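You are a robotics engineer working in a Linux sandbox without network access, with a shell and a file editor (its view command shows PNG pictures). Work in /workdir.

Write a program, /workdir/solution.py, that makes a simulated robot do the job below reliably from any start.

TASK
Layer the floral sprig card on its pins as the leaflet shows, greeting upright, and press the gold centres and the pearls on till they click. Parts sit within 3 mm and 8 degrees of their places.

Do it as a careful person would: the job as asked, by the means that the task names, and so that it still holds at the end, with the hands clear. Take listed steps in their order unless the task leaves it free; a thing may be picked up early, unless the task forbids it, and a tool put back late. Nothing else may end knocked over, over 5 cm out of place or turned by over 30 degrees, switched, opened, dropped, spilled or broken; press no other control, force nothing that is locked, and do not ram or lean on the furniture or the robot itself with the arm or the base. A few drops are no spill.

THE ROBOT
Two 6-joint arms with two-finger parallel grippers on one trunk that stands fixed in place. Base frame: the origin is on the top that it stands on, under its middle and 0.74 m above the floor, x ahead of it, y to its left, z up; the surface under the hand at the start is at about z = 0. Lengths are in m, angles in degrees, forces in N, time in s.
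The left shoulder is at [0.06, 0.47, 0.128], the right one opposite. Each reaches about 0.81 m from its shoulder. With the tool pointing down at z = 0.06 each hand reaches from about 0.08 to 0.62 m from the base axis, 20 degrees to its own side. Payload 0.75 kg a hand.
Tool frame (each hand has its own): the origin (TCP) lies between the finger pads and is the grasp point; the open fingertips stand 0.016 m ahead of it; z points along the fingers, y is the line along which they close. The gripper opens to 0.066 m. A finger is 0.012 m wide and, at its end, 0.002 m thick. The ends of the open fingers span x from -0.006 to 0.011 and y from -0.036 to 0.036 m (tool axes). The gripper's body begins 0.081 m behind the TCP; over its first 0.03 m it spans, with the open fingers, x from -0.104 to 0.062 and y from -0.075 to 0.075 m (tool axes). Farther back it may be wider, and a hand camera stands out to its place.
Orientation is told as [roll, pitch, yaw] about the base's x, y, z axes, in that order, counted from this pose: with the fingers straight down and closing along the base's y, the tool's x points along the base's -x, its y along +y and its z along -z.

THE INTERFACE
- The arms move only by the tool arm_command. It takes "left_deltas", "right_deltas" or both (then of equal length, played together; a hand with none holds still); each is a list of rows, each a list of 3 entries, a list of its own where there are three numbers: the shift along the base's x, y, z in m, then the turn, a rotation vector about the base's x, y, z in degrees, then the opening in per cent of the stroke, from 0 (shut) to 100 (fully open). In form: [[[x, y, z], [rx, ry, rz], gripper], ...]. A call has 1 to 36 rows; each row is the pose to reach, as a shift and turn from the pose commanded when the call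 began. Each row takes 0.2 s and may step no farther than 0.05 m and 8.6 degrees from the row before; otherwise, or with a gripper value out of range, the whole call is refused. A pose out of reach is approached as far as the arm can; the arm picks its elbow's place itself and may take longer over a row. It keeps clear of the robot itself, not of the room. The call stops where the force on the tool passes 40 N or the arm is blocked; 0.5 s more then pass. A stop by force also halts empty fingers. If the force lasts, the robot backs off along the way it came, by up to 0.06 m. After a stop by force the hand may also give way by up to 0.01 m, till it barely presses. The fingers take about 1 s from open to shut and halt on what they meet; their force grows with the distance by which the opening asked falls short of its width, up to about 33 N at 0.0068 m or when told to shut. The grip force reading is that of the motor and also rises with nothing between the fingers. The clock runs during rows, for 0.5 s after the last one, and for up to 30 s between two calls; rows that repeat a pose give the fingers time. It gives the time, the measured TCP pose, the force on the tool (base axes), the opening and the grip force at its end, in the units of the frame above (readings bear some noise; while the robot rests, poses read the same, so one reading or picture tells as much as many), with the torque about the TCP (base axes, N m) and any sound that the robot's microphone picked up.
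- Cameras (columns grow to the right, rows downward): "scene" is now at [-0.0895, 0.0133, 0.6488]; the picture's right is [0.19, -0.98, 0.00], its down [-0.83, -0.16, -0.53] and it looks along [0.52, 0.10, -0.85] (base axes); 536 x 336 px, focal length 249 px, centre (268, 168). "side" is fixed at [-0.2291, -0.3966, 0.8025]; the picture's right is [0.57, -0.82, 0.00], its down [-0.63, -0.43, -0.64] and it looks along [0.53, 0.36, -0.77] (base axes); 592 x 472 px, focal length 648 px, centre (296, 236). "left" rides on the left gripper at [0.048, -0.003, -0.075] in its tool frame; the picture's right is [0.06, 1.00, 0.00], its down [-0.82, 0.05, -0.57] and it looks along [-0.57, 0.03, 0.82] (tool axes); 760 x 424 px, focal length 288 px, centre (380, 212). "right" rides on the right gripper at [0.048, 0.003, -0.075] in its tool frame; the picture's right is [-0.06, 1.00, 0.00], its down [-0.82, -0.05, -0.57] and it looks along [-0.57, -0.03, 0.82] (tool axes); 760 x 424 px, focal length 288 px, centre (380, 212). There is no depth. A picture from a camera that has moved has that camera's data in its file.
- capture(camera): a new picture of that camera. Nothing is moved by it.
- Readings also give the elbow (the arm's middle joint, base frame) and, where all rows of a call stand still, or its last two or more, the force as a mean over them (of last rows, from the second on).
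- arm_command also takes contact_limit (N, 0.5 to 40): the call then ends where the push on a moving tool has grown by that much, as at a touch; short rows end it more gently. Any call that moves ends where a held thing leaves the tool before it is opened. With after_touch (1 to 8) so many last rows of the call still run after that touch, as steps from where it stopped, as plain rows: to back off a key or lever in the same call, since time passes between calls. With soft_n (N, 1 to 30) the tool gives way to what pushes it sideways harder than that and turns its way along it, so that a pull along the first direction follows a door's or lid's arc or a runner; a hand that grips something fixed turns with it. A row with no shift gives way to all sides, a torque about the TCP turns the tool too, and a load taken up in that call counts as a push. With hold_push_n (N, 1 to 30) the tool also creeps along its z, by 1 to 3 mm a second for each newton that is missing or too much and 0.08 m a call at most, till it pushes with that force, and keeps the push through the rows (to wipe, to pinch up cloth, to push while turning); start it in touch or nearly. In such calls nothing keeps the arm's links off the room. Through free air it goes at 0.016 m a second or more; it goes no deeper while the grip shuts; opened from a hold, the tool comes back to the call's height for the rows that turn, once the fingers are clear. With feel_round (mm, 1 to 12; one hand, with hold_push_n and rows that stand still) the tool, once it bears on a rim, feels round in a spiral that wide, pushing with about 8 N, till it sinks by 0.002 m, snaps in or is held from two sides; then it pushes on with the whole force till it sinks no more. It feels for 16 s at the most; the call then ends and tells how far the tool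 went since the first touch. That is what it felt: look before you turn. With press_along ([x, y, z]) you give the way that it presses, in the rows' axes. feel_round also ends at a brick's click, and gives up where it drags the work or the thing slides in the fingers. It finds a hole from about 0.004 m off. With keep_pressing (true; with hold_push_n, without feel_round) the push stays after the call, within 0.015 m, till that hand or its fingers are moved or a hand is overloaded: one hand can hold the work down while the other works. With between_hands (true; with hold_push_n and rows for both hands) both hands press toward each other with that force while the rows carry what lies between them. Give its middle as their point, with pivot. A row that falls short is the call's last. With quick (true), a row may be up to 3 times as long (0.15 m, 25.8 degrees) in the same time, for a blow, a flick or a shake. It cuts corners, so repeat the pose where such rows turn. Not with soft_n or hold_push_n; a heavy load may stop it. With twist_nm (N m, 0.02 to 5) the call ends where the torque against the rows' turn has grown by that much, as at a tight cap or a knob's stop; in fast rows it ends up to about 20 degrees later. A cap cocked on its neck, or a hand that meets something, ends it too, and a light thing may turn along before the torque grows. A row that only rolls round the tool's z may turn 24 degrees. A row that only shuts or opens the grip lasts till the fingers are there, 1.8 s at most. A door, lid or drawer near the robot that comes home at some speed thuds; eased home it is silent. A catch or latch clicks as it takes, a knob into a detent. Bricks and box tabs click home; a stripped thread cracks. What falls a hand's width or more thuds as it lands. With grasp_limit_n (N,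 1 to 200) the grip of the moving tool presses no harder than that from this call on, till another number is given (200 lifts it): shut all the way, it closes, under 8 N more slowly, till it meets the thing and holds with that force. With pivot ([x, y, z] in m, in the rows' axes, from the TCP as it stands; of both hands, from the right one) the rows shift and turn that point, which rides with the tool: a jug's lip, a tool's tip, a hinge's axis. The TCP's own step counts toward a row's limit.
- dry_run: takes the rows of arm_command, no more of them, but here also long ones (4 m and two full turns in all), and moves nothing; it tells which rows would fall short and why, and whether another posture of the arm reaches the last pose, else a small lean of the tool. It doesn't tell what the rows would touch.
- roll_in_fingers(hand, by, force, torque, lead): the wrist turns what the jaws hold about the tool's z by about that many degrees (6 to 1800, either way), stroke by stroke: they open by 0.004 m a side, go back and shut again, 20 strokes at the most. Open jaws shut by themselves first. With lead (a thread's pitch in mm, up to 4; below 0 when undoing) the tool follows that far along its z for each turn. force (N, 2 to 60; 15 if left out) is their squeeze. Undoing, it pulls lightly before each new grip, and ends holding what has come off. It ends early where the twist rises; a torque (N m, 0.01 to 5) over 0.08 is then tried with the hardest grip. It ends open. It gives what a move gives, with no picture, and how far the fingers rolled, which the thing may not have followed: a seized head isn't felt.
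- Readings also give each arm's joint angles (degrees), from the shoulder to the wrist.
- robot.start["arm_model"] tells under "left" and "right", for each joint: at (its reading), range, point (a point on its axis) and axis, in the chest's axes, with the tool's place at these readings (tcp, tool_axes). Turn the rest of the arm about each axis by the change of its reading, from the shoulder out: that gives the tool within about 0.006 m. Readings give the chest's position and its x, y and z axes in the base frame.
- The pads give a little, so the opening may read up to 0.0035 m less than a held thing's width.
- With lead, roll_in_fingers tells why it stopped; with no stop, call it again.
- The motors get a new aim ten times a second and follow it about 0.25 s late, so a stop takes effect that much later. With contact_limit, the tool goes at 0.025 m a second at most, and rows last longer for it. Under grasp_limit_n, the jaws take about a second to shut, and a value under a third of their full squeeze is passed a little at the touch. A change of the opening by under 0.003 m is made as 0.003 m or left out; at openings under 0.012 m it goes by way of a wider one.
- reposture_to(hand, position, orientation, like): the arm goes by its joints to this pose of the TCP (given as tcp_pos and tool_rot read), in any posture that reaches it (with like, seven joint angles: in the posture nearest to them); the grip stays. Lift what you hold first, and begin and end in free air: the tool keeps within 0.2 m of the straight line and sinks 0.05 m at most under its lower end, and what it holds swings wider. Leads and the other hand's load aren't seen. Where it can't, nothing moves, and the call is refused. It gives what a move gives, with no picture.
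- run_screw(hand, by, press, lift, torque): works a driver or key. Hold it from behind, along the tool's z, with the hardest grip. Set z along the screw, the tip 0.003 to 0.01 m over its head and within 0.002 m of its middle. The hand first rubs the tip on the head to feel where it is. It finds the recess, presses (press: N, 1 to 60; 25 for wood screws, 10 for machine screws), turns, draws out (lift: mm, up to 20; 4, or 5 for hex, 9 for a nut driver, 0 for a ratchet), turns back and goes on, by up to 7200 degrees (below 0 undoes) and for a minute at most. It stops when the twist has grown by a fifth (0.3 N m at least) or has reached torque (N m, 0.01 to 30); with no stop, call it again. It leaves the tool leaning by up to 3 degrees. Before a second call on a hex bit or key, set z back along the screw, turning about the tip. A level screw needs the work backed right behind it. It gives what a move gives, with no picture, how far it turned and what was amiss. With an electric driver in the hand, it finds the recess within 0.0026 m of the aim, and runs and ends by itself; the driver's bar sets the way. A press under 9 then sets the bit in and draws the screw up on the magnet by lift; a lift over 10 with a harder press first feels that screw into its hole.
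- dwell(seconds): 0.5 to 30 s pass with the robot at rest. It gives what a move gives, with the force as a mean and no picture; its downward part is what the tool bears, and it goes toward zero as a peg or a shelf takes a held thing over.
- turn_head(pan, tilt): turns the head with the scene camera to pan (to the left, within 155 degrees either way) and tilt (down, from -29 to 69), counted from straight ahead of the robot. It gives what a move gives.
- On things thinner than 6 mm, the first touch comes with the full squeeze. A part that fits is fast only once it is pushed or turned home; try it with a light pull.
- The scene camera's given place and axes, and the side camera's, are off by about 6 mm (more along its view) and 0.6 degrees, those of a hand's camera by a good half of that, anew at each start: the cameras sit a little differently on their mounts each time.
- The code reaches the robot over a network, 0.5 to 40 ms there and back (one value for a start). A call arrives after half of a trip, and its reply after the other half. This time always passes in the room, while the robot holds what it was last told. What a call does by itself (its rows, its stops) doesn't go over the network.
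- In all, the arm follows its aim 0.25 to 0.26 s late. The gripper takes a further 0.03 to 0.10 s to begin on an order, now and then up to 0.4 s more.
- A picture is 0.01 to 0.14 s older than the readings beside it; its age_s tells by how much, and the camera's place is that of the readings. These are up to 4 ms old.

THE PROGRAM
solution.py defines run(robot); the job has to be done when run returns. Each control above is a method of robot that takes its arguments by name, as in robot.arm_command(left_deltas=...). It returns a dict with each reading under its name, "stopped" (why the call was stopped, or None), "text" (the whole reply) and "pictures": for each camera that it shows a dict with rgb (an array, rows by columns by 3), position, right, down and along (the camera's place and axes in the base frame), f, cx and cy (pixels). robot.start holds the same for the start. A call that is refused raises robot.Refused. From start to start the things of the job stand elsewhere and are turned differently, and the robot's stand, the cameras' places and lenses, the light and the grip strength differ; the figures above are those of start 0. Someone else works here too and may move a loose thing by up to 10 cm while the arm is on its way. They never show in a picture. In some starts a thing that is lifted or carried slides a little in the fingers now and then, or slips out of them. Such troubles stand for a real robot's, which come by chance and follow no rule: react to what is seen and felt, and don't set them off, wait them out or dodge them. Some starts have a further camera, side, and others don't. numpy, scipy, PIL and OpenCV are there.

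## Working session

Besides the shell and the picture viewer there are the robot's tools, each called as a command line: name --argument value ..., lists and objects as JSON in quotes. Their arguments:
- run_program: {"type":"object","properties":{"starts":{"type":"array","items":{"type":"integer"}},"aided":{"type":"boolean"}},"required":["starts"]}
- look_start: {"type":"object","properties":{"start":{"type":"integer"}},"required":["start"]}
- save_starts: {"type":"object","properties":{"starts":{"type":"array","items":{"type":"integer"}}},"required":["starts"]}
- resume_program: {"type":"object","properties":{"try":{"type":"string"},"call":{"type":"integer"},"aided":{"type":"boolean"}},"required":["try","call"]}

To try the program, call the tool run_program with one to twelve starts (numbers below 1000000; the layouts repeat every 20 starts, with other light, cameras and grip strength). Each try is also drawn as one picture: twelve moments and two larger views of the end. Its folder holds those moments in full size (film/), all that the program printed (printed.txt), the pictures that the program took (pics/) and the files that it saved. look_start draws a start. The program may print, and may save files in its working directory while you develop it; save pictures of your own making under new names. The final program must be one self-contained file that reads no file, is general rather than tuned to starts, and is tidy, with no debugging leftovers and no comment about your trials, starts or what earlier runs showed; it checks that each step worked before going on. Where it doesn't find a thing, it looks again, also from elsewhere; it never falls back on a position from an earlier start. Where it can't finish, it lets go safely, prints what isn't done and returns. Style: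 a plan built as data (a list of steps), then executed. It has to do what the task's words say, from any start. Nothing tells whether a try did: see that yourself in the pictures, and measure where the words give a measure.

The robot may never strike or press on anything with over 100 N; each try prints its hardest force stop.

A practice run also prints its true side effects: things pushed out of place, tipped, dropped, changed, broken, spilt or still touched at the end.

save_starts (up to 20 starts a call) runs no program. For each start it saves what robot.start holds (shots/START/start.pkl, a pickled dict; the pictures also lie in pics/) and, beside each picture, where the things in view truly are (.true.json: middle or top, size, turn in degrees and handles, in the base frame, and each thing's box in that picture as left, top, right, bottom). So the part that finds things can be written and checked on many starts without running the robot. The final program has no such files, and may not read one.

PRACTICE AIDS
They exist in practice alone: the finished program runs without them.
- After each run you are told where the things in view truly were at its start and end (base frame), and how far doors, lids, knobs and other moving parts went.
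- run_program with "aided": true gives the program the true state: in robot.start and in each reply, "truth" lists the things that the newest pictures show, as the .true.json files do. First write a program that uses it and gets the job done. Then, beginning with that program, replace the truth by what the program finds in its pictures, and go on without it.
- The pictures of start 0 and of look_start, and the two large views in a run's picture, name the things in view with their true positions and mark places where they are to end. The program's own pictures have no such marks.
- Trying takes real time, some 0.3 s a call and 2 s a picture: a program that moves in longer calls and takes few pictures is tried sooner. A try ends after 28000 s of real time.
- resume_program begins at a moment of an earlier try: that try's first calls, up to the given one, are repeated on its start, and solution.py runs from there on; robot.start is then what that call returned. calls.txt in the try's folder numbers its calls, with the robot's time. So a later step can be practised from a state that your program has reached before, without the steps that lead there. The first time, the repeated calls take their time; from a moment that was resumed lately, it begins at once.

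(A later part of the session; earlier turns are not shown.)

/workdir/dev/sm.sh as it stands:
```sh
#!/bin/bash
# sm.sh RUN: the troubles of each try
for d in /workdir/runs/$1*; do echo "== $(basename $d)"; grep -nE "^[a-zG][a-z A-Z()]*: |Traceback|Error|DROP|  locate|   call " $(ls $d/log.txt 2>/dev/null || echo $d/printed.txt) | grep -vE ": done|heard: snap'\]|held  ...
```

```bash
cd /workdir; cat src/e_bench.py src/f_panel.py
```

```text
# ---------------------------------------------------------------- keeping track of things

FROM_BASE = pose(rot=turn(z=90 * DEG))
BARE_MAT = np.array([(x, y, MAT_TOP) for x in range(-330, 331, 6) for y in range(-82, 183, 6)
                     if abs(y) > 75 or x > 100 or -135 < x < -100])
# How far a held thing may have moved since the last look, along and about the tool's axes.
CREPT, PUSHED, SLIPPED = (np.diag(np.square(np.multiply(deviations, [1, 1, 1, DEG, DEG, DEG]))) for deviations in (
    (0.15, 0.05, 0.1, 0.5, 0.7, 0.7), (0.7, 0.1, 0.8, 2, 3, 1.5), (1.2, 0.2, 2.5, 4, 10, 8)))


def alike(one, other):
    """Whether one thing's colours could be taken for the other's."""
    return one.colour == other.colour or {one.colour, other.colour} in ({'gold', 'yellow'}, {'pearl', 'navy'}, {'pearl', 'white'})


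class Bench:
    """The arms, the cameras, and what they have shown of the kit."""

    def __init__(self, robot):
        self.robot, self.things = robot, kit()
        self.card, self.mat, self.panel = (self.things[name] for name in ('card', 'mat', 'panel'))
        self.arms = {side: Arm(robot, side, FROM_BASE) for side in ('left', 'right')}
        self.ring = None                # the print on the laid panel
        self.rough = set()              # things that have yet to be seen closely
        self.fixtures = np.array([(x, y, z) for x, y, top in PINS.values() for z in (20, top)])    # of pins and bare stands

    def picture(self, camera):
        return self.robot.capture(camera=camera)['pictures'][camera]

    def parts(self):
        return [thing for thing in self.things.values() if thing not in (self.card, self.mat)]

    def known(self, besides=None):
        """The parts that lie in known places."""
        held = [arm.held for arm in self.arms.values()]
        return [thing for thing in self.parts() if thing.pose is not None and thing not in held and thing is not besides]

    def floor(self, point):
        """The height of the top under that point."""
        if np.all(abs(point[:2]) < (85, 60)):
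            return PANEL_TOP if self.panel.placed else CARD_TOP
        return MAT_TOP * np.all(abs(point[:2] - self.mat.pose[:2, 3]) < (340, 140))

    def take(self, arm, thing):
        """Notes that the thing has left its place in that hand."""
        if thing.rest > MAT_TOP and not any(thing.slack):
            post = apply(thing.pose, at_height(circle(7, np.arange(12) * np.pi / 6), 0))
            self.fixtures = np.vstack([self.fixtures, post if len(thing.shape.holes) == 1 else thing.footprint()])
        arm.held, arm.first_grip, arm.misses, thing.placed = thing, arm.grip, 0, False

    def handiest(self, point, obstacles=np.zeros((0, 3))):
        """The arm that is best brought to that point, pointing down, and its hand's pose there."""
        def effort(way):
            arm, goal = way
            return arm.strain(goal, 0, obstacles) + np.linalg.norm(difference(goal, arm.hand) / [400, 400, 400, 4, 4, 4])

        return min(product(self.arms.values(), (down(point, yaw * 15 * DEG) for yaw in range(24))), key=effort)

    @staticmethod
    def park(arm):
        """Takes the hand up and aside, out of the head's view and the other hand's way."""
        hand, shoulder = arm.hand, arm.chain.points[0]
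        aside = down((0.85 * shoulder[0] + 0.15 * arm.from_base[0, 3], shoulder[1] + 290, 170), -90 * DEG)
        if np.linalg.norm((aside - hand)[:3, 3]) > 30:
            arm.travel(*[raised(hand, 45)] * int(hand[2, 3] < 70 and arm.posture(raised(hand, 45)) is not None), aside)
        arm.anchor()

    def make_way(self, arm):
        for other in self.arms.values():
            if other is not arm and abs(other.hand[0, 3]) < 330:
                self.park(other)

    def get_ready(self):
        """Finds the card and the kit, and learns where the hands truly are."""
        for arm in self.arms.values():
            self.park(arm)
        self.survey(*self.find_card())
        for arm in self.arms.values():
            self.find_fingers(arm)
            self.take_bearings(arm)
            self.tour(arm)

    def find_card(self):
        """Makes the card's frame that of the arms. Returns the head's picture and its camera's pose."""
        for pan, tilt_down in ((0, 60), (20, 55), (-20, 55), (0, 45)):
            self.robot.turn_head(pan=pan, tilt=tilt_down)
            picture = self.picture('scene')
            view = View(picture, grey_of(picture['rgb']), FROM_BASE @ camera_pose(picture))
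            score, where = spot(view, self.card, np.array([0, 300]), (350, 250), CARD_TOP)
            if score > 0.5:
                from_base = inverse(raised(where, -CARD_TOP)) @ FROM_BASE
                for side, old in list(self.arms.items()):
                    arm = self.arms[side] = Arm(self.robot, side, from_base)
                    arm.q, arm.order = old.q, old.order
                self.card.pose, self.card.doubt = pose((0, 0, CARD_TOP)), spread(0, 0, 0, 0)
                self.mat.pose, self.mat.doubt = pose((0, 50, 0)), spread(10, 0, 0, 2)
                return picture, from_base @ camera_pose(picture)
        raise Trouble('the card was not found')

    def survey(self, picture, camera):
        """Seeks the cut-outs in the head's picture, in which the caps are too small to tell."""
        view = View(picture, grey_of(picture['rgb']), camera)
        align(view, [self.card, self.mat], spread(15, 5, 0.6, 3), np.zeros(3), reaches_for(14))
        self.mat.doubt = spread(2, 0, 0, 0.4)
        on_mat = np.zeros_like(view.free)
        fill(on_mat, view.cover(self.mat.shape, self.mat.pose))
        fill(on_mat, view.cover(rectangle(100, 75, 0, 0), self.card.pose), 0)
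        view.free *= on_mat
        for thing in self.parts():
            if isinstance(thing.shape, Flat):
                score, where = spot(view, thing, self.mat.pose[:3, 3], (330, 135), thing.rest, self.known())
                if score > 0.1:
                    thing.pose, thing.doubt = where, spread(4, 0, 0, 5)
                    self.rough.add(thing)

    def find_fingers(self, arm):
        """Learns how the camera sits on the hand from the outline of the open fingers."""
        self.make_way(arm)
        for x, y in ((120, 60), (200, 40), (0, 20)):
            arm.travel(down((x * np.sign(arm.chain.points[0, 0]), y, 150), -90 * DEG), opening=STROKE)
            picture = self.picture(arm.side)
            arm.grey = grey_of(picture['rgb'])
            view = View(picture, arm.grey, inverse(arm.chain.at(arm.q)[0]) @ arm.from_base @ camera_pose(picture))
            fingers = Thing('fingers', 'dark', Fingers(arm.opening), 0, np.eye(4), spread(0, 0, 0, 0))
            if align(view, [fingers], spread(4, 4, 0.35, 0.35), view.camera[:3, 3], reaches_for(40))[2][fingers].good(0.7):
                arm.mount = view.camera
                return
        raise Trouble(f'the {arm.side} camera does not show its fingers')

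    def take_bearings(self, arm):
        """Learns anew where the hand truly is, by looking at the card from two sides."""
        self.make_way(arm)
        arm.errors, side = Errors(), np.sign(arm.chain.points[0, 0])
        for x, y, z, yaw in ((20, -10, 90, 20), (60, 0, 62, 90)):
            arm.carry(down((side * x, y, z), (side * yaw - 90) * DEG))
            self.look(arm)

    def tour(self, arm):
        """Looks at the arm's half of the mat."""
        side = np.sign(arm.chain.points[0, 0])
        for x, y, z, yaw in ((170, 40, 75, 70), (150, 135, 125, 0)):
            arm.travel(down((side * x, y, z), (side * yaw - 90) * DEG))
            view = self.look(arm)
        for thing in self.parts():
            if thing.pose is None:
                self.discover(view, thing, arm.hand[:3, 3], (220, 62))

    def discover(self, view, thing, middle, radius):
        """Seeks a thing whose place is unknown, lying as it was laid out, in a picture from a hand."""
        score, thing.pose = spot(view, thing, middle, radius, thing.rest, [t for t in self.known() if alike(thing, t)])
        if score > 0.25 and self.examine(view, thing, 8):
            self.rough.add(thing)
        else:
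            thing.pose = None

    def search(self, thing):
        """Seeks a lost thing where it has been, then all over the mat. Returns whether it was found."""
        if any(self.locate(thing, place) for place in thing.trail):
            return True
        others, last = [other for other in self.known() if alike(thing, other)], thing.trail[0]
        stations = sorted(product((-170, 170), (135, 45, -45)), key=lambda station: np.hypot(*np.subtract(last, station)))
        for x, y in [np.clip(last, (-300, -45), (300, 135)), *stations]:
            arm, goal = self.arms['left' if x < 0 else 'right'], down((x, y, 130), np.sign(60.5 - y) * 90 * DEG)
            if arm.posture(goal) is None:
                continue
            self.make_way(arm)
            arm.carry(goal, STROKE)
            view = self.look(arm)
            for _ in range(3):
                score, where = spot(view, thing, np.array([x, y]), (220, min(110, 200 - y)), MAT_TOP, others)
                if score < 0.25:
                    break
                if self.locate(thing, where[:2, 3]):
                    return True
                others.append(replace(thing, pose=where))
        return False

    def locate(self, thing, place):
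        """Seeks a thing near that place, lying any way, in two pictures. Returns whether it was found."""
        arm, hand = self.handiest((*place, 75 + 0.7 * thing.shape.radius))
        goals, views = [hand @ pose((shift, 0, 0)) for shift in (35, -30)], []
        if any(arm.posture(goal) is None for goal in goals):
            return False
        self.make_way(arm)
        for goal in goals:
            arm.carry(goal, STROKE)
            views.append(self.look(arm))
        return self.recognise(views, thing, np.array([*place, self.floor(np.array(place))]))

    def recognise(self, views, thing, middle):
        """Gives the thing the pose near the middle that these pictures bear out, if there is one."""
        others, best, most = [other for other in self.known() if alike(thing, other)], None, 0.5
        for leaning in (False, True):
            for start in likely_poses(views, thing, middle, others, leaning) if most < 0.75 else ():
                gap = start[2, 3] - self.floor(start[:3, 3]) - thing.shape.radius * (start[2, 2] < 0.5)
                trials = [(start, (3, 8)), (start, (3, 0.1)), (raised(start, -gap), (0.1, 0.1))]
                for where, slack in trials[:1 if leaning else 3]:
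                    trial = replace(thing, pose=where, doubt=spread(2, *slack, 8), slack=np.minimum(slack, (1, 3)))
                    share = fit_all(views, trial, 10) - np.dot(trial.slack, (0.025, 0.012))
                    if share > most:
                        best, most = trial, share
        if best:
            thing.pose, thing.doubt, thing.slack = best.pose, best.doubt + spread(0.5, *best.slack, 2), tuple(best.slack)
            self.rough.discard(thing)
        return bool(best)

    def look(self, arm, beside=None, touched=False):
        """Takes a picture from the hand, and refines by it where the hand and the things in view are.

        That includes what the hand holds, or what the arm beside it holds; this may have touched something.
        """
        view = View(self.picture(arm.side), arm.grey, arm.hand @ arm.mount)
        view.hide_fingers(arm.hand, arm.opening)
        arm.grey = arm.grey + view.balance(BARE_MAT)
        if arm.held:
            doubts = (turned_doubt(doubt, arm.hand[:3, :3]) for doubt in (PUSHED if touched else CREPT, SLIPPED))
            self.see_grip(arm, view, *doubts)
        self.see_marks(arm, view.without([other.carried() for other in (arm, beside) if other and other.held]))
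        view.camera = arm.hand @ arm.mount
        if beside:
            self.see_grip(beside, view, spread(1, 1, 1, 0.7), spread(8, 8, 3, 4))
        rest = view.without([other.carried() for other in (arm, beside) if other and other.held])
        for thing in self.known():
            if thing in self.rough and rest.share(thing) > 0.9 and view.distance(thing) < min(220, 1.5 * view.eye(thing.pose)[2]):
                self.examine(rest, thing, 12)
        return view

    def see_marks(self, arm, view):
        """Learns the hand's true pose from the things that are well known and show where they should."""
        hand, doubt = arm.hand, arm.doubt()
        unsure = np.sqrt(np.diag(doubt)) * view.focal
        reaches = reaches_for(4 * (unsure[:3].max() / (hand[2, 3] + 80) + unsure[3:].max()))
        fixed = [self.card, self.mat]
        marks = [self.ring if thing is self.panel and thing.placed else thing for thing in fixed + self.known()]
        marks = [thing for thing in marks if thing and thing not in self.rough and view.share(thing) > 0]
        amiss = []
        while marks:
            trials = [replace(t, doubt=t.doubt + spread(0.06, 0, 0, 0.1) * (t not in fixed)) for t in marks]
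            twist, left, matches = align(view, trials, doubt, hand[:3, 3], reaches)
            view.matches.update(zip(marks, matches.values()))
            poor = [t for t in marks if view.matches[t].shown > 20 and not view.matches[t].good(0.3, 0)]
            if not poor:
                for thing, trial in zip(marks, trials):
                    thing.pose, thing.doubt = trial.pose, trial.doubt
                if sum(match.hits for match in matches.values()) > 80:
                    self.rough.update(thing for thing in amiss if thing not in fixed and not thing.placed)
                return arm.learn(nudged(hand, twist), twist, doubt, left)
            view.camera, amiss = hand @ arm.mount, amiss + poor
            marks = [thing for thing in marks if thing not in poor]

    def shows_card(self, view):
        """Whether the card, or what lies on it, was seen where it should be."""
        marks = [match for thing, match in view.matches.items() if thing is self.card or thing.placed]
        return sum(match.hits for match in marks if match.good(0.3, 0)) > 40

    def examine(self, view, thing, radius):
        """Seeks the thing near its last place in a picture from a hand. Returns whether it is there."""
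        others = [other for other in self.known(thing) if other not in self.rough]
        clear = view.without([other for other in others if other.summit > thing.summit + 1])
        period, yaw = thing.shape.period, heading(thing.pose)
        starts = [thing.pose]
        if not thing.placed and not any(thing.slack):
            others = [other for other in others if alike(thing, other)]
            score, where = spot(clear, thing, thing.pose[:3, 3], radius, thing.pose[2, 3], others, yaw, radius / 16)
            starts += [where] * int(score > 0.15)
        elif thing.placed and len(thing.shape.holes) == 1:
            starts += [thing.pose @ pose(rot=turn(z=angle)) for angle in np.arange(8 * DEG, period - 4 * DEG, 8 * DEG)]
        best, match = None, Match()
        for slack, start in product(dict.fromkeys([thing.slack if thing.placed else (0, 0), thing.slack]), starts):
            trial = replace(thing, pose=start, doubt=spread(1.5, *slack, 5 * (period > 1 or thing.toppled)))
            found = fit(clear, trial, 7)
            if found.good(0.45) and found.hits > 1.1 * match.hits:
                best, match = trial, found
            if match.good(0.75):
                break
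        view.matches[thing] = match
        if best is None:
            return False
        thing.pose, thing.doubt = best.pose, best.doubt + spread(0.3, 0, 0, 0.3)
        self.rough.discard(thing)
        return True

    @staticmethod
    def see_grip(arm, view, creep, slip):
        """Refines the pose of the held thing, which has crept a little in the fingers or has slipped."""
        best = None
        for doubt, pixels in ((creep, 5), (slip, 20)):
            trial = arm.carried()
            trial.doubt += doubt
            match = fit(view, trial, pixels)
            if best is None or match.hits > 1.15 * view.matches[arm.held].hits + 3:
                best, view.matches[arm.held] = trial, match
        if view.matches[arm.held].good(0.3):
            arm.note_grip(best)


# ---------------------------------------------------------------- the panel

HALF_PANEL = 82.3
WATCH = down((-45, -12, 125), -90 * DEG)


def under_edge(frame, edge, slope, opening):
    """The right hand, sloping down to the left, with an edge (x, z in the frame) on its lower finger."""
    slope = slope * DEG
    x, z = edge - 13 * np.array([np.cos(slope), np.sin(slope)]) + opening / 2 * np.array([-np.sin(slope), np.cos(slope)])
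    return frame @ pose((x, 0, z), turn(y=np.pi / 2 - slope)) @ down((0, 0, 0), -90 * DEG)


def take_panel(bench, panel):
    """Lifts the panel's right edge with one finger until the fingers can shut on its faces."""
    arm, helper = bench.arms['right'], bench.arms['left']
    bench.make_way(helper)
    helper.carry(down(panel.pose[:3, 3] + [30, -10, 90], -90 * DEG))
    find_again(bench, helper, panel)
    bench.park(helper)

    def hand(out, up, slope, opening):
        edge = apply(panel.pose, (HALF_PANEL, 0, 0))
        return under_edge(pose(edge, turn(z=heading(panel.pose))), np.array([out, up]), slope, opening)

    arm.travel(hand(60, 60, 50, 40), opening=40)
    bench.look(arm)
    arm.travel(hand(20, 25, 50, 40), speed=25)
    bench.look(arm)
    arm.travel(hand(17, 7, 50, 40))
    if not bench.look(arm).matches[panel].good(0.3):
        raise Trouble('it is not where it was')
    arm.settle(hand(15, 1.5, 50, 40), (2.5, 1, 2, 3), stride=4, shake=False)
    arm.follow([hand(out, 1.5, 50, 40) for out in np.linspace(13, 0, 6)])
    begin = min(2 * HALF_PANEL * panel.pose[2, 0], 50)
    heights, shares = np.linspace(begin + 3, 56, 24), np.linspace(0, 1, 24)
    slopes, openings = 50 - 26 * shares, 40 - 24 * shares
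    inward = 14 * (heights ** 2 - begin ** 2) / 57 ** 2
    arm.follow([hand(-i, h - begin, s, w) for i, h, s, w in zip(inward, heights, slopes, openings)], openings)
    openings = np.linspace(14, 2, 7)
    arm.follow([hand(-inward[-1], 56 - begin, 24, w) for w in openings], openings)
    arm.squeeze(20)
    if not 0.3 < arm.opening < 4:
        raise Trouble('the fingers missed it')
    flat = inverse(under_edge(np.eye(4), np.array([HALF_PANEL, 0]), 0, 2))
    arm.grip, arm.grip_doubt, arm.squash, arm.origin, bench.ring = flat, spread(3, 3, 2, 2), 1.0, arm.hand, None
    bench.take(arm, panel)
    arm.travel(raised(arm.hand, 45), speed=15)


def thread_panel(bench, panel):
    """Sets the sloping panel on its first pin, while the left hand's camera watches."""
    arm, helper = bench.arms['right'], bench.arms['left']
    *pin, top = PINS['pink']

    def goal(height):
        return pose((*pin, height), turn(y=-20.5 * DEG)) @ pose(-panel.shape.holes[0]) @ inverse(arm.grip)

    def hole():
        return apply(arm.grip, panel.shape.holes[0])

    def check(depth=-np.inf):
        if not bench.look(helper, arm).matches[panel].good():
            raise Trouble('it does not show in the fingers')
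        x, y, z = apply(arm.hand, hole()) - PINS['pink']
        if depth > 0 and (np.hypot(x, y) > 2 or z > -depth):
            raise Trouble('it missed its pin')

    arm.travel(goal(top + 38), goal(top + 20), speed=15)
    helper.travel(WATCH)
    for height, tolerance in ((10, (1.5, 2, 1.5, 0.8)), (3, (0.7, 1, 1.5, 0.6)), (3, (0.6, 1, 1.5, 0.6))):
        check()
        arm.settle(arm.swung(goal(top - 1), height + 1, hole()), tolerance, hole())
    check()
    arm.swing(top - 4 - apply(arm.hand, hole())[2], hole())
    check()
    arm.settle(goal(29), (1.5, 1, 2, 1), hole(), stride=3, tries=4, shake=False)
    check(depth=3.5)


def lower_panel(bench):
    """Lets the panel's right edge down on the lower finger, and draws the finger out."""
    arm = bench.arms['right']
    arm.held = None
    angles = np.linspace(20.5, 5, 26)
    edges = [(PINS['pink'][0] - 39.3 * np.cos(a) + 2 * HALF_PANEL * np.cos(a), CARD_TOP + 2 * HALF_PANEL * np.sin(a)) for a in angles * DEG]
    slopes, openings = np.interp(angles, (5, 20.5), (50, 20.5)), np.interp(angles, (5, 19, 20.5), (40, 14, 8))
    arm.follow([under_edge(np.eye(4), np.array(e), s, w) for e, s, w in zip(edges, slopes, openings)], openings)
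    arm.follow([under_edge(np.eye(4), np.add(edges[-1], (out, 0)), 50, 40) for out in np.linspace(2, 20, 10)])
    arm.travel(raised(arm.hand, 50), speed=15)


def lay_panel(bench, step, panel):
    arm, helper = bench.arms['right'], bench.arms['left']
    if arm.held is not panel:
        take_panel(bench, panel)
    thread_panel(bench, panel)
    panel.pose, panel.slack, panel.placed = step.target(panel), (2, 2), True
    bench.rough.add(panel)
    lower_panel(bench)
    bench.park(arm)
    helper.travel(down((0, -5, 75), -90 * DEG))
    bench.ring = printed_ring(verify(bench, helper, panel, step.target(panel)))
```

```bash
cd /workdir; cat src/g_parts.py src/h_plan.py
```

```text
# ---------------------------------------------------------------- taking and threading the small parts

AIMS = 0.7 * np.array([(0, 0), (0, 0), (0, 1), (0, -1), (1, 0), (-1, 0)])   # tried in turn after misses


@dataclass
class Hold:
    """How a kind of part is held."""
    yaws: tuple         # of the hand on the part, in degrees
    height: float       # of the fingertips above the part's underside
    force: float
    squeeze: float      # how far the fingers may close beyond the part's width
    play: float         # how far it may slide in the fingers before it is taken anew
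    depth: float = 6.5  # how far below the pins' tips it is let go
    soft: bool = False
    shifts: tuple = (0,)    # where along its length it may be taken


def symmetries(thing):
    """The turns that leave the thing looking the same."""
    period = 2 * np.pi if thing.shape.printed else max(thing.shape.period, 20 * DEG)
    return [pose(rot=turn(z=angle)) for angle in np.arange(round(2 * np.pi / period)) * period]


def obstacles_round(bench, thing, where):
    """Points of what the fingers might meet when they hold the thing there."""
    points = np.vstack([bench.fixtures, *(apply(other.pose, other.shape.points) for other in bench.known(thing))])
    return points[np.linalg.norm((points - where[:3, 3])[:, :2], axis=1) > 8]


def choose_grasp(bench, step, thing):
    """The arm, the hand's pose on the thing, and the thing's width there.

    A toppled cap is taken at a slant, from which the hand can turn it far enough to stand.
    """
    turns, release, best = symmetries(thing), step.release(thing), (np.inf,)
    here, there = (obstacles_round(bench, thing, where) for where in (thing.pose, release))
    leans = (-60, 48) if thing.toppled else (0, 6, -6, 12, -12, 18, -18)
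    for shift, lean, yaw, arm in product(step.hold.shifts, leans, np.multiply(step.hold.yaws, DEG), bench.arms.values()):
        drawback = abs(lean) / 20 + abs(shift) / 8
        if drawback >= best[0]:
            continue
        middle, width = thing.shape.span(np.array([shift, 0, step.hold.height]), yaw)
        grasp = down(middle, yaw) @ pose(rot=turn(y=lean * DEG)) @ pose((0, 0, 2.5 * thing.toppled))
        picks = [arm.strain(thing.pose @ t @ grasp, width + 14, here) for t in turns]
        places = [0] if thing.toppled else [arm.strain(release @ t @ grasp, width + 8, there) for t in turns]
        cost = min(picks) + min(places) + drawback
        if cost < best[0]:
            best = cost, arm, turns[np.argmin(picks)] @ grasp, width
    if len(best) == 1:
        raise Trouble('it is out of reach')
    return best[1:]


def choose_target(bench, step, arm):
    """The held thing's target, turned by its symmetry to suit the hand."""
    release = step.release(arm.held)
    there = obstacles_round(bench, arm.held, release)
    return step.target(arm.held) @ min(
        symmetries(arm.held), key=lambda t: arm.strain(release @ t @ inverse(arm.grip), arm.opening + 9, there))


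def find_again(bench, arm, thing):
    """Looks at a thing that the hand has come for, which may have been moved meanwhile."""
    view, before = bench.look(arm), thing.pose
    if not bench.examine(view, thing, 25):
        thing.lose(thing.pose[:3, 3])
        raise Trouble('it is not where it was')
    if np.linalg.norm(difference(thing.pose, before)[3:]) > 20 * DEG:
        raise Trouble('it has been turned')
    return view


def reach_round(bench, arm, goal):
    """Lowers the open fingers round a thing, and notes for next time if they come down on something."""
    for _ in range(2):
        arm.settle(goal, (0.9, 1, 2, 2), tries=2)
        if np.linalg.norm((arm.hand - goal)[:3, 3]) > 4.5:
            tips = apply(arm.hand, [(0, side * (arm.opening / 2 + 1), 0) for side in (1, -1)])
            bench.fixtures = np.vstack([bench.fixtures, tips])
            arm.leads = arm.sure_leads = Arm.LEADS      # what a blocked arm learns is wrong
            raise Trouble('something is in the way')


def pick(bench, step, thing):
    """Takes the thing from where it lies. Returns the arm that holds it."""
    hold = step.hold
    arm, grasp, width = choose_grasp(bench, step, thing)

    def goal():
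        hand = thing.pose @ grasp
        return raised(hand, max(0, bench.floor(hand[:3, 3]) + 0.2 + 4.85 * abs(hand[2, 0]) - hand[2, 3]))

    bench.make_way(arm)
    arm.carry(raised(goal(), 35), 60)
    view = find_again(bench, arm, thing)
    if thing.shape.printed and ink_skew(view, thing) < -0.15:
        thing.pose = thing.pose @ pose(rot=turn(z=np.pi))
        raise Trouble('it lies the other way round')
    arm.fingers(width + 14)
    arm.travel(raised(goal(), 5))
    if not bench.look(arm).matches[thing].good(0.35):
        raise Trouble('it is not where it was')
    reach_round(bench, arm, goal())
    arm.squeeze(hold.force, width - hold.squeeze)
    if not width - hold.squeeze + (-3 if hold.soft else 1) < arm.opening < width + 4:
        raise Trouble('the fingers missed it')
    arm.squash, arm.origin = min(1, (arm.opening + 0.8) / width) if hold.soft else 1, arm.hand
    arm.note_grip(replace(thing, doubt=spread(0.8, 0.4, 2, 2) + thing.doubt))
    arm.grip[1, 3] = inverse(grasp)[1, 3]
    arm.grip_doubt[1, :] = arm.grip_doubt[:, 1] = np.eye(6)[1] * (0.8 if hold.soft else 0.2) ** 2
    if not arm.lift(max(8, step.top + 4 - thing.pose[2, 3]) if bench.floor(thing.pose[:3, 3]) > MAT_TOP else 8):
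        raise Trouble('it would not come up')
    bench.take(arm, thing)
    arm.travel(raised(arm.hand, 20))
    check_grip(bench, arm)
    return arm


def set_down(bench, arm):
    """Lays the held thing on a bare spot of the mat, as level as the hand can hold it."""
    thing = arm.held
    lean = np.arctan2(arm.grip[0, 2], -arm.grip[2, 2])
    grasp = inverse(arm.grip) @ pose(rot=turn(y=np.clip(lean, *LEANS) - lean))
    height = 1.5 + max(0, 4.85 * abs(grasp[2, 0]) - grasp[2, 3])
    taken = np.vstack([bench.fixtures, bench.card.footprint() * 1.1, *(other.footprint() for other in bench.known())])
    tree, fingers = cKDTree(taken[:, :2]), [(x, y * (arm.opening / 2 + 8), 0) for x in (-6, 6) for y in (-1, 1)]
    points = np.vstack([apply(inverse(thing.pose), thing.footprint()), apply(grasp, fingers)])

    def drawback(spot):
        room = tree.query(apply(spot, points)[:, :2], distance_upper_bound=20)[0].min()
        return np.linalg.norm((spot - arm.hand)[:2, 3]) / 150 + 4 * ramp(room, 20, 5) if room > 5 else np.inf

    spots = [pose((x, y, MAT_TOP), turn(z=yaw * 45 * DEG)) for x, y, yaw in product(range(-260, 261, 10), range(-55, 146, 10), range(8))]
    costs, best = np.array([drawback(spot) for spot in spots]), (np.inf, None)
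    for k in np.argsort(costs):
        if costs[k] >= best[0]:
            break
        cost = costs[k] + arm.strain(raised(spots[k], height) @ grasp, arm.opening + 9, taken)
        best = (cost, spots[k]) if cost < best[0] else best
    spot = best[1]
    if spot is None:
        raise Trouble('there is no room to set it down')
    arm.carry(raised(spot, height + 8) @ grasp)
    check_grip(bench, arm)
    arm.settle(raised(spot, height) @ grasp, (3, 1, 3, 5), tries=4, stride=4)
    thing.lose(spot[:3, 3])
    let_go(arm)


def fetch(bench, step, thing):
    """Brings the thing over its pins. Returns the arm that holds it and the thing's target."""
    arm = next((arm for arm in bench.arms.values() if arm.held is thing), None) or pick(bench, step, thing)
    if well_held(arm, step.hold):
        target = choose_target(bench, step, arm)
        arm.carry(hand_for(arm, target, step.top + 8))
        check_grip(bench, arm)
        if well_held(arm, step.hold):
            return arm, target
    set_down(bench, arm)
    raise Trouble('it has to be taken anew')


def well_held(arm, hold):
    """Whether the grip will do: the thing has not slid far, is nearly level, and has not missed its pins often."""
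    slide = difference(inverse(arm.grip), inverse(arm.first_grip))
    return abs(slide[2]) < hold.play and np.hypot(*slide[:2]) < 2 * hold.play and arm.grip[2, 2] < -0.87 and arm.misses < 3


def still_held(arm, view):
    """Whether the thing shows in the fingers or keeps them apart."""
    return view.matches[arm.held].good(0.35) or arm.opening > arm.asked + 2.5


def check_grip(bench, arm, touched=False):
    view = bench.look(arm, touched=touched)
    if not still_held(arm, view):
        raise Trouble('it is not in the fingers')
    arm.held.note_place(arm.hand[:3, 3])
    return view


def hand_for(arm, target, height):
    """The hand's pose that has the held thing over its target, with its underside at that height."""
    return raised(target, height - target[2, 3]) @ inverse(arm.grip)


def astray(arm, target):
    """How far the held thing's worst hole is from its pin, and the height of its highest hole."""
    holes = arm.held.shape.holes
    now = apply(arm.hand @ arm.grip, holes)
    return np.linalg.norm((now - apply(target, holes))[:, :2], axis=1).max(), now[:, 2].max()


def aim(bench, arm, step, target):
    """Holds the thing just above its pins. Returns the target that it is aimed at."""
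    target = nudged(target, np.r_[AIMS[step.misses % len(AIMS)], 0, 0, 0, 0])
    lever = max(np.linalg.norm(arm.held.shape.holes, axis=1).max(), 6)
    for attempt in range(6):
        before, point, entry = arm.q, arm.grip[:3, 3], hand_for(arm, target, step.top - 1)
        above = np.clip(apply(arm.hand, point)[2] - step.top + 1, 3.5, 5.5)
        tolerance = (0.35 if attempt else 0.8, 1.3, min(2, 60 / lever), 14 / lever)
        met = arm.settle(arm.swung(entry, above, point), tolerance, point, tries=6)
        if attempt and met and abs(arm.q - before).max() < 0.35 * DEG:
            break
        if not bench.shows_card(check_grip(bench, arm)):
            raise Astray('the card does not show where it should')
    return target


def enter(bench, arm, step, target):
    """Lowers the held thing on its pins. Returns whether it went on them."""
    holes = arm.held.shape.holes
    first = apply(arm.grip, holes)[:, 2]
    depth = max(4.5, step.hold.depth - max(0, step.hold.height - inverse(arm.grip)[2, 3]))
    for goal in (4.5, *np.arange(depth, depth + 5, 1.5)):
        arm.swing(step.top - goal - astray(arm, target)[1], arm.grip[:3, 3])
        check_grip(bench, arm, touched=True)
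        off, height = astray(arm, target)
        if height < step.top - depth + 1.3 or np.max(first - apply(arm.grip, holes)[:, 2]) > 1.5:
            break
    return height < step.top - 3 and off < 3


def let_go(arm):
    arm.held = None
    arm.fingers(arm.opening + 9)
    arm.lift(6)
    arm.travel(raised(arm.hand, 25))
    arm.fingers(60)


def sits_right(thing, target):
    x, y, z = (thing.pose - target)[:3, 3]
    yaw = wrapped(heading(thing.pose) - heading(target), thing.shape.period)
    return np.hypot(x, y) < 2.5 and abs(z) < 3.5 and abs(yaw) < 5 * DEG and thing.pose[2, 2] > np.cos(12 * DEG)


def verify(bench, arm, thing, target):
    """Looks whether the thing that was let go lies in its place. Returns the picture that shows it."""
    bench.rough.add(thing)
    for shift in (0, 25):
        if shift:
            arm.travel(arm.hand @ pose((-shift, 0, -shift)))
        view = bench.look(arm)
        if thing not in bench.rough or bench.examine(view, thing, 0):
            break
    else:
        thing.lose(target[:3, 3])
        raise Trouble('it is not on its pins')
    if not sits_right(thing, target):
        raise Trouble('it sits askew')
    return view


def thread(bench, step, thing):
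    """Takes a part and leaves it on its pins. Returns the arm that did so and the part's target."""
    arm, target = fetch(bench, step, thing)
    aimed, arm.clicked = aim(bench, arm, step, target), False
    try:
        if not enter(bench, arm, step, aimed):
            step.misses, arm.misses = step.misses + 1, arm.misses + 1
            raise Trouble('it missed its pins')
    except Trouble:
        if not arm.clicked:     # a cap that snaps on is reported as having left the fingers
            raise
    thing.pose, thing.doubt, thing.slack = target, spread(0.5, 1.5, 3, 3), (1.5, 3)
    thing.placed, thing.fast = True, arm.clicked
    let_go(arm)
    return arm, target


def lay(bench, step, thing):
    """Lays a cut-out on its pins, unless it has fallen into place."""
    if sits_right(thing, step.target(thing)) and not thing.shape.printed:
        thing.placed = True
    else:
        arm, target = thread(bench, step, thing)
        verify(bench, arm, thing, target)


def press_home(bench, step, thing):
    """Presses ever harder on a cap with the shut fingers, till it clicks."""
    top, point = raised(step.target(thing), thing.shape.top), np.zeros(3)
    arm, goal = bench.handiest(top[:3, 3], obstacles_round(bench, thing, top))
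    bench.make_way(arm)
    arm.carry(raised(goal, 12), 30)
    if not bench.shows_card(bench.look(arm)):
        raise Astray('the card does not show where it should')
    arm.fingers(0)
    arm.clicked = False
    arm.settle(arm.swung(goal, 3, point), (0.8, 1.5, 2, 10))
    arm.swing(top[2, 3] - 1 - arm.hand[2, 3], point)
    start = arm.q
    for force in (8, 16, 22, 27, 32):
        if not arm.clicked:
            with suppress(Trouble):
                arm.push(start, force)
    thing.fast, felt = arm.clicked, arm.hand[2, 3] > top[2, 3] - 2.5
    arm.push(arm.q, 0)
    arm.lift(6)
    arm.travel(raised(arm.hand, 20), opening=60)
    if not thing.fast:
        step.presses += 1
        if not felt or step.presses % 3 == 0:
            thing.lose(top[:3, 3])
        raise Trouble('it did not click')


def press_on(bench, step, thing):
    """Sets a cap on its pin and presses it home."""
    if not thing.placed:
        thread(bench, step, thing)
    if not thing.fast:
        press_home(bench, step, thing)


# ---------------------------------------------------------------- the plan

@dataclass
class Step:
    action: object
    part: str
    hold: Hold
    pins: tuple
    seat: float         # height of the part's underside when it is home
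    angle: float = 0    # degrees
    thing: Thing = None
    misses: int = 0     # how often the part has missed its pins
    presses: int = 0    # how often it was pressed without a click

    @property
    def top(self):
        return max(PINS[pin][2] for pin in self.pins)

    def target(self, thing):
        middle = np.mean([PINS[pin] for pin in self.pins], axis=0) - thing.shape.holes.mean(axis=0)
        return pose((*middle[:2], self.seat), turn(z=self.angle * DEG))

    def release(self, thing):
        """The thing's pose when it is let go."""
        return raised(self.target(thing), self.top - self.hold.depth - self.seat)

    def __str__(self):
        return self.part + f' ({self.pins[0]} pin)' * (len(self.pins) == 1)


STEM = Hold((0, 180), height=-1.5, force=7, squeeze=4.5, play=6)
LEAVES = Hold((0,), height=-1.5, force=6, squeeze=4.5, play=5, shifts=(0, 17, -17))
LARGE = Hold((-18, 18), height=3.5, force=12, squeeze=5, play=4, soft=True)
SMALL = Hold((-18, 18), height=3.3, force=12, squeeze=3.5, play=3.5, depth=6, soft=True)
BANNER = Hold((0, 180), height=-0.5, force=8, squeeze=4.5, play=4, shifts=(0, 18, -18))
CENTRE = Hold((0,), height=5, force=20, squeeze=6.5, play=2, depth=4.5)
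PEARL = replace(CENTRE, height=3)

PLAN = [
    Step(lay_panel, 'panel', None, tuple(PINS), 14.3),
    Step(lay, 'stem', STEM, ('pink', 'orange', 'yellow'), 16.3),
    Step(lay, 'leaves', LEAVES, ('pink',), 19.4, 108),
    Step(lay, 'leaves', LEAVES, ('orange',), 19.4, 82),
    Step(lay, 'leaves', LEAVES, ('yellow',), 19.4, 64.6),
    Step(lay, 'large pink', LARGE, ('pink',), 21.9, 0),
    Step(lay, 'large orange', LARGE, ('orange',), 21.9, 18),
    Step(lay, 'large yellow', LARGE, ('yellow',), 21.9, 36),
    Step(lay, 'small pink', SMALL, ('pink',), 25.6, 36),
    Step(lay, 'small orange', SMALL, ('orange',), 25.6, 54),
    Step(lay, 'small yellow', SMALL, ('yellow',), 25.6, 0),
    Step(press_on, 'centre', CENTRE, ('pink',), 29.3),
    Step(press_on, 'centre', CENTRE, ('orange',), 29.3),
    Step(press_on, 'centre', CENTRE, ('yellow',), 29.3),
    Step(lay, 'banner', BANNER, ('left', 'right'), 16.3),
    Step(press_on, 'pearl', PEARL, ('left',), 21.3),
    Step(press_on, 'pearl', PEARL, ('right',), 21.3),
]
TRIES = 15


def part_for(bench, step):
    """Of the loose parts that fit the step, the one farthest from the robot."""
    loose = [thing for thing in bench.parts() if thing.name.startswith(step.part) and not thing.placed]
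    return max(loose, key=lambda thing: -np.inf if thing.pose is None else thing.pose[1, 3])


def regroup(bench, arm):
    """Takes the hand back from the work, and sees what it still holds."""
    thing = arm.held
    if thing and not (arm.opening > 0.3 if thing is bench.panel else still_held(arm, bench.look(arm, touched=True))):
        arm.held = None
        thing.lose((arm.hand @ arm.grip)[:3, 3])
    if arm.hand[2, 3] < CRUISE - 15:
        if not arm.held:
            arm.fingers(arm.opening + 9)
        if arm.held or arm.hand[2, 2] < -0.9:
            arm.lift(max(6, 44 - arm.hand[2, 3]))
        else:
            arm.travel(arm.hand @ pose((0, 0, -30)), speed=10)


def carry_out(bench, step):
    lost = 0
    for attempt in range(TRIES):
        try:
            step.thing = step.thing or part_for(bench, step)
            if step.thing.pose is None and not bench.search(step.thing):
                lost += 1
                raise Trouble('it was not found')
            return step.action(bench, step, step.thing)
        except Trouble as trouble:
            print(f'{step}: {trouble}')
            if lost > 1:
                break
            for arm in bench.arms.values():
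                with suppress(Trouble):
                    regroup(bench, arm)
                    if isinstance(trouble, Astray) and arm.held:
                        bench.take_bearings(arm)
    raise Trouble(f'{step} failed {attempt + 1} times')


def leave(bench):
    """Sets down what is still held where it was taken from, and takes the hands away."""
    for arm in bench.arms.values():
        with suppress(Trouble):
            if arm.held:
                arm.carry(raised(arm.origin, 6))
                let_go(arm)
        with suppress(Trouble):
            bench.park(arm)


def run(robot):
    bench, steps = Bench(robot), [replace(step) for step in PLAN]
    try:
        bench.get_ready()
        while steps:
            carry_out(bench, steps[0])
            print(f'{steps.pop(0)}: done')
    except Trouble as trouble:
        print(f'Gave up: {trouble}. Not done: {", ".join(map(str, steps))}.')
    finally:
        leave(bench)
```

```bash
cd /workdir; cat dev/harness.py dev/all.py dev/drop.py; ls runs | tail -30
```

```text
# ---- dev harness
import pickle, time, os
np.set_printoptions(precision=2, suppress=True, linewidth=220, legacy='1.25')
VERBOSE = True
def tilt(t): return np.arccos(np.clip(t[2, 2], -1, 1))
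import builtins, re
LOG = open('log.txt', 'w', buffering=1)
def print(*a):
    builtins.print(*a, file=LOG); line = ' '.join(map(str, a))
    if re.match(r'[a-zG][a-z A-Z()]*: |Traceback|calls|DROP', line) and not line.endswith(': done'): builtins.print(line[:1500 if 'Traceback' in line else 70])
class Rec:
    def __init__(s, robot): s.r = robot; s.start = robot.start; s.Refused = robot.Refused; s.n = 0; s.npic = 0; s.looks = []; s.truth = None; s.moves = []; s.wr = []
    def __getattr__(s, k):
        if k.startswith('__'): raise AttributeError(k)
        f = getattr(s.r, k)
        def g(**kw):
            out = f(**kw); s.n += 1
            if k == 'capture': s.pic = out['pictures'][kw['camera']]; s.truth = out.get('truth'); s.npic += 1
            else:
                s.last = out
                extra = [l for l in out['text'].split('\n') if not l.startswith(('left_', 'right_', 'chest', 'head', 'clock', 'stops so far', 'right joints', 'left joints'))]
                if extra: print('   call', s.n, extra)
            return out
        return g
def ringdump(b): return b.ring and ((b.ring.shape.points, b.ring.shape.ways), b.ring.pose, b.ring.doubt)
_look = Bench.look
def look(b, arm, *a, **k):
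    r = b.robot
    st = dict(side=arm.side, hand=arm.hand, doubt=arm.doubt(), mount=arm.mount, grey=arm.grey, opening=arm.opening, held=arm.held and arm.held.name, squash=arm.squash, grip=arm.grip, grip_doubt=arm.grip_doubt,
              things={n: (t.pose, t.doubt, t.placed, t.slack) for n, t in b.things.items()}, rough=[t.name for t in b.rough], q=arm.q, other={s: (o.hand, o.held and o.held.name, o.grip, o.opening) for s, o in b.arms.items()})
    st['ring'] = ringdump(b)
    v = _look(b, arm, *a, **k)
    st.update(call=r.n, pic={**r.pic, 'rgb': cv2.imencode('.png', r.pic['rgb'])[1]}, truth=r.truth, after=arm.hand, grip_after=arm.grip, things_after={n: t.pose for n, t in b.things.items()}); r.looks.append(st)
    e = difference(arm.hand, st['hand']); st['other_after'] = {s: (o.hand, o.held and o.held.name, o.grip, o.opening) for s, o in b.arms.items()}; h = a[0] if a else arm
    if VERBOSE: print(f'  look {len(r.looks)-1} call {r.n} {arm.side[0]} at', arm.hand[:3, 3].round(), 'innov', e[:3], 'hits', sum(m.hits for m in v.matches.values()), '/', sum(m.shown for m in v.matches.values()),
        *(('grip', h.grip[:3, 3], 'is', (h.hand @ h.grip)[:3, 3], Rotation.from_matrix((h.hand @ h.grip)[:3, :3]).as_euler('xyz', degrees=True).round(1), v.matches[h.held].hits, v.matches[h.held].shown) if h.held and h.held in v.matches else ()))
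    return v
Bench.look = look
_read = Arm.read
def read(a, reply):
    _read(a, reply); a.pinch = reply[f'{a.side}_finger_force']; a.force = a.from_base[:3, :3] @ reply[f'{a.side}_contact_force']
Arm.read = read
_send = Arm.send
def send(a, orders, *x, **k):
    q0 = a.q; o0 = a.order; out = _send(a, orders, *x, **k)
    a.robot.moves.append((a.robot.n, a.side, len(orders), q0, o0, a.q, a.order, a.leads.mean(0), a.hand, a.force, a.opening)); return out
Arm.send = send
_settle = Arm.settle
def settle(a, goal, tol, *x, **k):
    n = len(a.robot.moves); pt = np.array(k.get('point', x[0] if x else (0, 0, 0)), float); e0 = apply(goal, pt) - apply(a.hand, pt); ok = _settle(a, goal, tol, *x, **k)
    E = np.array([e0] + [apply(goal, pt) - apply(m[8], pt) for m in a.robot.moves[n:]])
    if VERBOSE: print('  settle', ok, 'xy', np.hypot(E[:, 0], E[:, 1]).round(1), 'z', E[:, 2].round(1), 'rot', (difference(goal, a.hand)[3:] / DEG).round(1), 'F', a.force.round())
    return ok
Arm.settle = settle
STATE = dict(k=0, step=None, b=None)
def checkpoint(b):
    r = b.robot; st = STATE['step']
    open(f'ck_{r.n}.pkl', 'wb').write(pickle.dumps(dict(dump(b), k=STATE['k'], thing=st and st.thing and st.thing.name, misses=st and st.misses, base=getattr(b, 'true_base', None))))
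    print('CHECKPOINT', r.n, 'step', STATE['k'], 'clock', r.last.get('clock'))
def dump(b):
    return dict(ring=ringdump(b), bench={k: v for k, v in vars(b).items() if isinstance(v, (np.ndarray, int, float, str))}, things={n: {k: v for k, v in vars(t).items() if k != 'shape'} for n, t in b.things.items()}, rough=[t.name for t in b.rough],
        arms={s: {**{k: v for k, v in vars(a).items() if k not in ('robot', 'chain', 'errors', 'held')}, 'held': a.held and a.held.name, 'errors': vars(a.errors), 'chain': vars(a.chain)} for s, a in b.arms.items()})
def restore(r, path):
    d = pickle.load(open(path, 'rb')); b = Bench.__new__(Bench); vars(b).update(d['bench']); b.robot = r; b.things = kit(); b.card, b.mat, b.panel = b.things['card'], b.things['mat'], b.things['panel']
    for n, t in d['things'].items():
        if n in b.things: vars(b.things[n]).update({k: v for k, v in t.items() if k not in ('name', 'colour', 'rest')})
    b.ring = d.get('ring') and Thing('ring', 'ink', Ink(*d['ring'][0]), PANEL_TOP, *d['ring'][1:], placed=True)
    b.rough = {b.things[n] for n in d['rough']}; b.arms = {}
    for s, x in d['arms'].items():
        a = b.arms[s] = Arm.__new__(Arm); a.adrift = True; vars(a).update(x); a.robot = r; a.held = x['held'] and b.things[x['held']]
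        a.errors = Errors(); vars(a.errors).update(x['errors']); a.chain = Chain.__new__(Chain); vars(a.chain).update(x['chain'])
    return b, d
def tr(b, name):
    r = b.robot; out = []
    if getattr(b, 'true_base', None) is None: return out
    name = {'leaves': 'leaf', 'centre': 'gold'}.get(name, name)
    for t in r.truth or []:
        if name in t['name']: out.append((apply(b.true_base, 1e3 * np.array(t['centre'])).round(1).tolist(), round(t['yaw'] + 90, 1), t['tilt'], t['foot_top_z']))
    return out
_carry_out = carry_out
def carry_out(b, step):
    STATE.update(step=step, b=b); r = b.robot
    if getattr(b, 'true_base', None) is None and r.start.get('truth') and STATE['k'] == 0:
        p = [t for t in r.start['truth'] if t['name'] == 'inked panel'][0]['centre']; b.true_base = pose((1e3*p[1]-230, -(1e3*p[0]+10), 0), turn(z=90*DEG))
    if STATE['k'] == 0: print('map', {n: None if t.pose is None else t.pose[:2, 3].round().tolist() for n, t in b.things.items()}, 'rough', [t.name for t in b.rough])
    checkpoint(b); _carry_out(b, step); t = step.thing
    print('PLACED', t.name, (difference(t.pose, step.target(t))[:3]).round(1), round(wrapped(heading(t.pose) - step.angle * DEG, t.shape.period) / DEG, 1), 'truth', tr(b, step.part)); STATE['k'] += 1; STATE['step'] = None
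_regroup = regroup
def regroup(b, arm):
    if arm.side == 'left': print('  TROUBLE truth', tr(b, STATE['step'].part)); checkpoint(b)
    _regroup(b, arm)
    if arm.side == 'right': checkpoint(b)
_choose_grasp = choose_grasp
def choose_grasp(b, s, t):
    out = _choose_grasp(b, s, t); print(' grasp', t.name, out[0].side, 'at', t.pose[:3, 3].round(1), 'yaw', round(heading(t.pose @ out[1] @ pose(rot=np.diag([1, -1, -1]))) / DEG), 'lean', round(180 - tilt(out[1]) / DEG), 'width', round(out[2], 1)); return out
_squeeze = Arm.squeeze
def squeeze(a, *x): _squeeze(a, *x); print('  squeezed', x, 'opening', round(a.opening, 1), 'pinch', a.pinch)
Arm.squeeze = squeeze
_push = Arm.push
def push(a, start, force):
    try: _push(a, start, force)
    finally: print('  push', force, a.hand[:3, 3], (difference(a.hand, a.truly(start)[0])[3:] / DEG).round(1), a.force, a.clicked)
Arm.push = push
_examine = Bench.examine
def examine(b, v, t, radius):
    p = t.pose; ok = _examine(b, v, t, radius)
    print('   examine', t.name, ok, v.matches[t].hits, v.matches[t].shown, 'moved', (t.pose - p)[:3, 3].round(1), 'to', t.pose[:3, 3].round(1), Rotation.from_matrix(t.pose[:3, :3]).as_euler('xyz', degrees=True).round(1)); return ok
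Bench.examine = examine
_locate = Bench.locate
def locate(b, t, place):
    t0 = time.process_time(); ok = _locate(b, t, place)
    print('   locate', t.name, np.round(place), ok, *((t.pose[:3, 3].round(1), 'up', t.pose[:3, 2].round(2), 'yaw', round(heading(t.pose) / DEG), t.slack) if ok else ()), 'truth', tr(b, STATE['step'].part), 'cpu', round(time.process_time() - t0)); b.robot.looks[-1]['locate'] = (t.name, place)
    return ok
Bench.locate = locate
real_run = run
def resume(r, run_name, call):
    b, d = restore(r, f'/workdir/runs/{run_name}/ck_{call}.pkl'); r.n = call; r.last = r.start; STATE['k'] = d['k']
    steps = [replace(s) for s in PLAN[d['k']:]]; steps[0].thing = d['thing'] and b.things[d['thing']]; steps[0].misses = d.get('misses') or 0; STATE['step'] = steps[0]
    return b, steps
def go_on(b, steps):
    try:
        for s in steps: carry_out(b, s)
    finally: leave(b)
def run(robot):
    r = Rec(robot); t0 = time.time()
    try: main(r)
    except Exception:
        import traceback; print(traceback.format_exc()[-1500:])
    finally:
        pickle.dump((r.looks, r.moves), open('data.pkl', 'wb')); print('calls', r.n, 'pics', r.npic, 'real', round(time.time() - t0), 'cpu', round(time.process_time()))
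def main(r): real_run(r)
# staged drops, for practising the recovery
import random
DROP = dict(armed=None, rng=None, done=set())
CHANCE = lambda k: 0 if k == 0 else 0.5
_take = Bench.take
def take(b, arm, thing):
    _take(b, arm, thing); k = STATE['k']
    if k not in DROP['done']:
        DROP['done'].add(k)
        if DROP['rng'].random() < CHANCE(k): DROP['armed'] = [DROP['rng'].choice([0, 1, 1, 2, 3, 4]), DROP['rng'].random()]
Bench.take = take
_send2 = Arm.send
def send(a, orders, openings=None, **k):
    d = DROP['armed']
    if d and a.held:
        if d[0] == 0:
            DROP['armed'] = None; asked = a.asked; orders = list(orders); n = int(d[1] * (len(orders) - 1))
            orders = (orders + orders[-1:] * 3)[:n + 3]
            _send2(a, orders, [asked] * n + [a.opening + 7] * 3, **k); print('DROP', a.held.name, a.hand[:3, 3].round())
            _send2(a, [a.eased()] * 3, asked); a.adrift = True
            raise Trouble('staged')
        d[0] -= 1
    return _send2(a, orders, openings, **k)
Arm.send = send
def main(r):
    DROP['rng'] = random.Random(str(r.start['left_tcp_pos']) + str(r.start['pictures']['scene']['position'])); real_run(r)
028_start26
028_start29
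028_start30
028_start32
028_start34
028_start35
028_start36
029_start22
029_start23
029_start26
029_start29
029_start32
029_start35
030_start37
030_start38
030_start39
030_start40
030_start41
030_start42
030_start43
030_start44
030_start45
030_start46
030_start47
030_start48
031_start37
032_start37
033_start37
034_start37
035_start37
```

```bash
cd /workdir; for s in 42 44 47 48; do dev/sm.sh 030_start$s 230 | awk '!seen[substr($0,index($0,":")+1)]++' | head -50; done
```

```text
== 030_start42
389:pearl (left pin): it is not where it was
395:   locate pearl 2 [225. 178.] False truth [([250.0, 89.0, 15.0], 98.0, 0, [0.009, 0.021])] cpu 5
398:   locate pearl 2 [  0 135] True [ 26.5 161.2  14.3] up [-0.12  0.79  0.6 ] yaw 100 (1, 3) truth [([250.0, 89.0, 15.0], 98.0, 0, [0.009, 0.021])] cpu 6
399:pearl (left pin): it is out of reach
455:Gave up: pearl (left pin) failed 15 times. Not done: pearl (left pin), pearl (right pin).
== 030_start44
381:pearl (left pin): it is not where it was
387:   locate pearl 2 [101. 139.] False truth [([33.0, 99.0, 15.0], -80.0, 0, [0.009, 0.021])] cpu 6
390:   locate pearl 2 [  0 135] True [ 19.2 152.4  15.5] up [ 0.85 -0.08  0.53] yaw -10 (1, 3) truth [([33.0, 99.0, 15.0], -80.0, 0, [0.009, 0.021])] cpu 6
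397:pearl (left pin): something is in the way
409:   locate pearl 2 [ 22. 153.] False truth [([32.0, 100.0, 15.0], -80.0, 0, [0.009, 0.021])] cpu 0
412:   locate pearl 2 [101. 139.] False truth [([32.0, 100.0, 15.0], -80.0, 0, [0.009, 0.021])] cpu 5
416:   locate pearl 2 [299. 138.] True [298.6 136.9  16.7] up [-0.81 -0.23  0.54] yaw -162 (1, 3) truth [([32.0, 100.0, 15.0], -80.0, 0, [0.009, 0.021])] cpu 5
426:   locate pearl 2 [299. 137.] True [292.5 138.1  17.6] up [ 0.66 -0.51  0.55] yaw -29 (1, 3) truth [([32.0, 100.0, 15.0], -80.0, 0, [0.009, 0.021])] cpu 5
436:   locate pearl 2 [292. 137.] True [295.1 136.1  11.7] up [-0.03 -0.    1.  ] yaw 104 (1, 3) truth [([32.0, 100.0, 15.0], -80.0, 0, [0.009, 0.021])] cpu 5
445:pearl (left pin): it would not come up
563:Gave up: pearl (left pin) failed 15 times. Not done: pearl (left pin), pearl (right pin).
== 030_start47
387:pearl (left pin): it is not where it was
393:   locate pearl 2 [163. 180.] True [124.  172.4  12. ] up [ 0.94 -0.35  0.  ] yaw -20 (1.0, 0.1) truth [([129.0, 170.0, 15.0], 250.0, 0, [0.009, 0.021])] cpu 4
406:pearl (left pin): it has to be taken anew
413:   locate pearl 2 [110. 125.] True [110.3 128.5  14.6] up [-0.6  -0.79  0.12] yaw -126 (1, 3) truth [([107.0, 124.0, 15.0], -39.0, 90, [0.007, 0.022])] cpu 4
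423:pearl (left pin): the left arm cannot reach [106. 126.  62.]
429:pearl (left pin): the left arm cannot reach [107. 126.  62.]
440:pearl (left pin): the left arm cannot reach [109. 126.  62.]
445:pearl (left pin): the left arm cannot reach [110. 126.  62.]
455:pearl (left pin): the left arm cannot reach [110. 126.  57.]
460:pearl (left pin): the left arm cannot reach [110. 127.  57.]
465:pearl (left pin): the left arm cannot reach [111. 127.  58.]
470:pearl (left pin): the left arm cannot reach [111. 127.  59.]
485:pearl (left pin): the left arm cannot reach [111. 127.  60.]
490:Gave up: pearl (left pin) failed 15 times. Not done: pearl (left pin), pearl (right pin).
== 030_start48
42:panel: it sits askew
51:panel: it is not where it was
172:Gave up: panel failed 15 times. Not done: panel, stem, leaves (pink pin), leaves (orange pin), leaves (yellow pin), large pink (pink pin), large orange (orange pin), large yellow (yellow pin), small pink (pink pin), small oran
```

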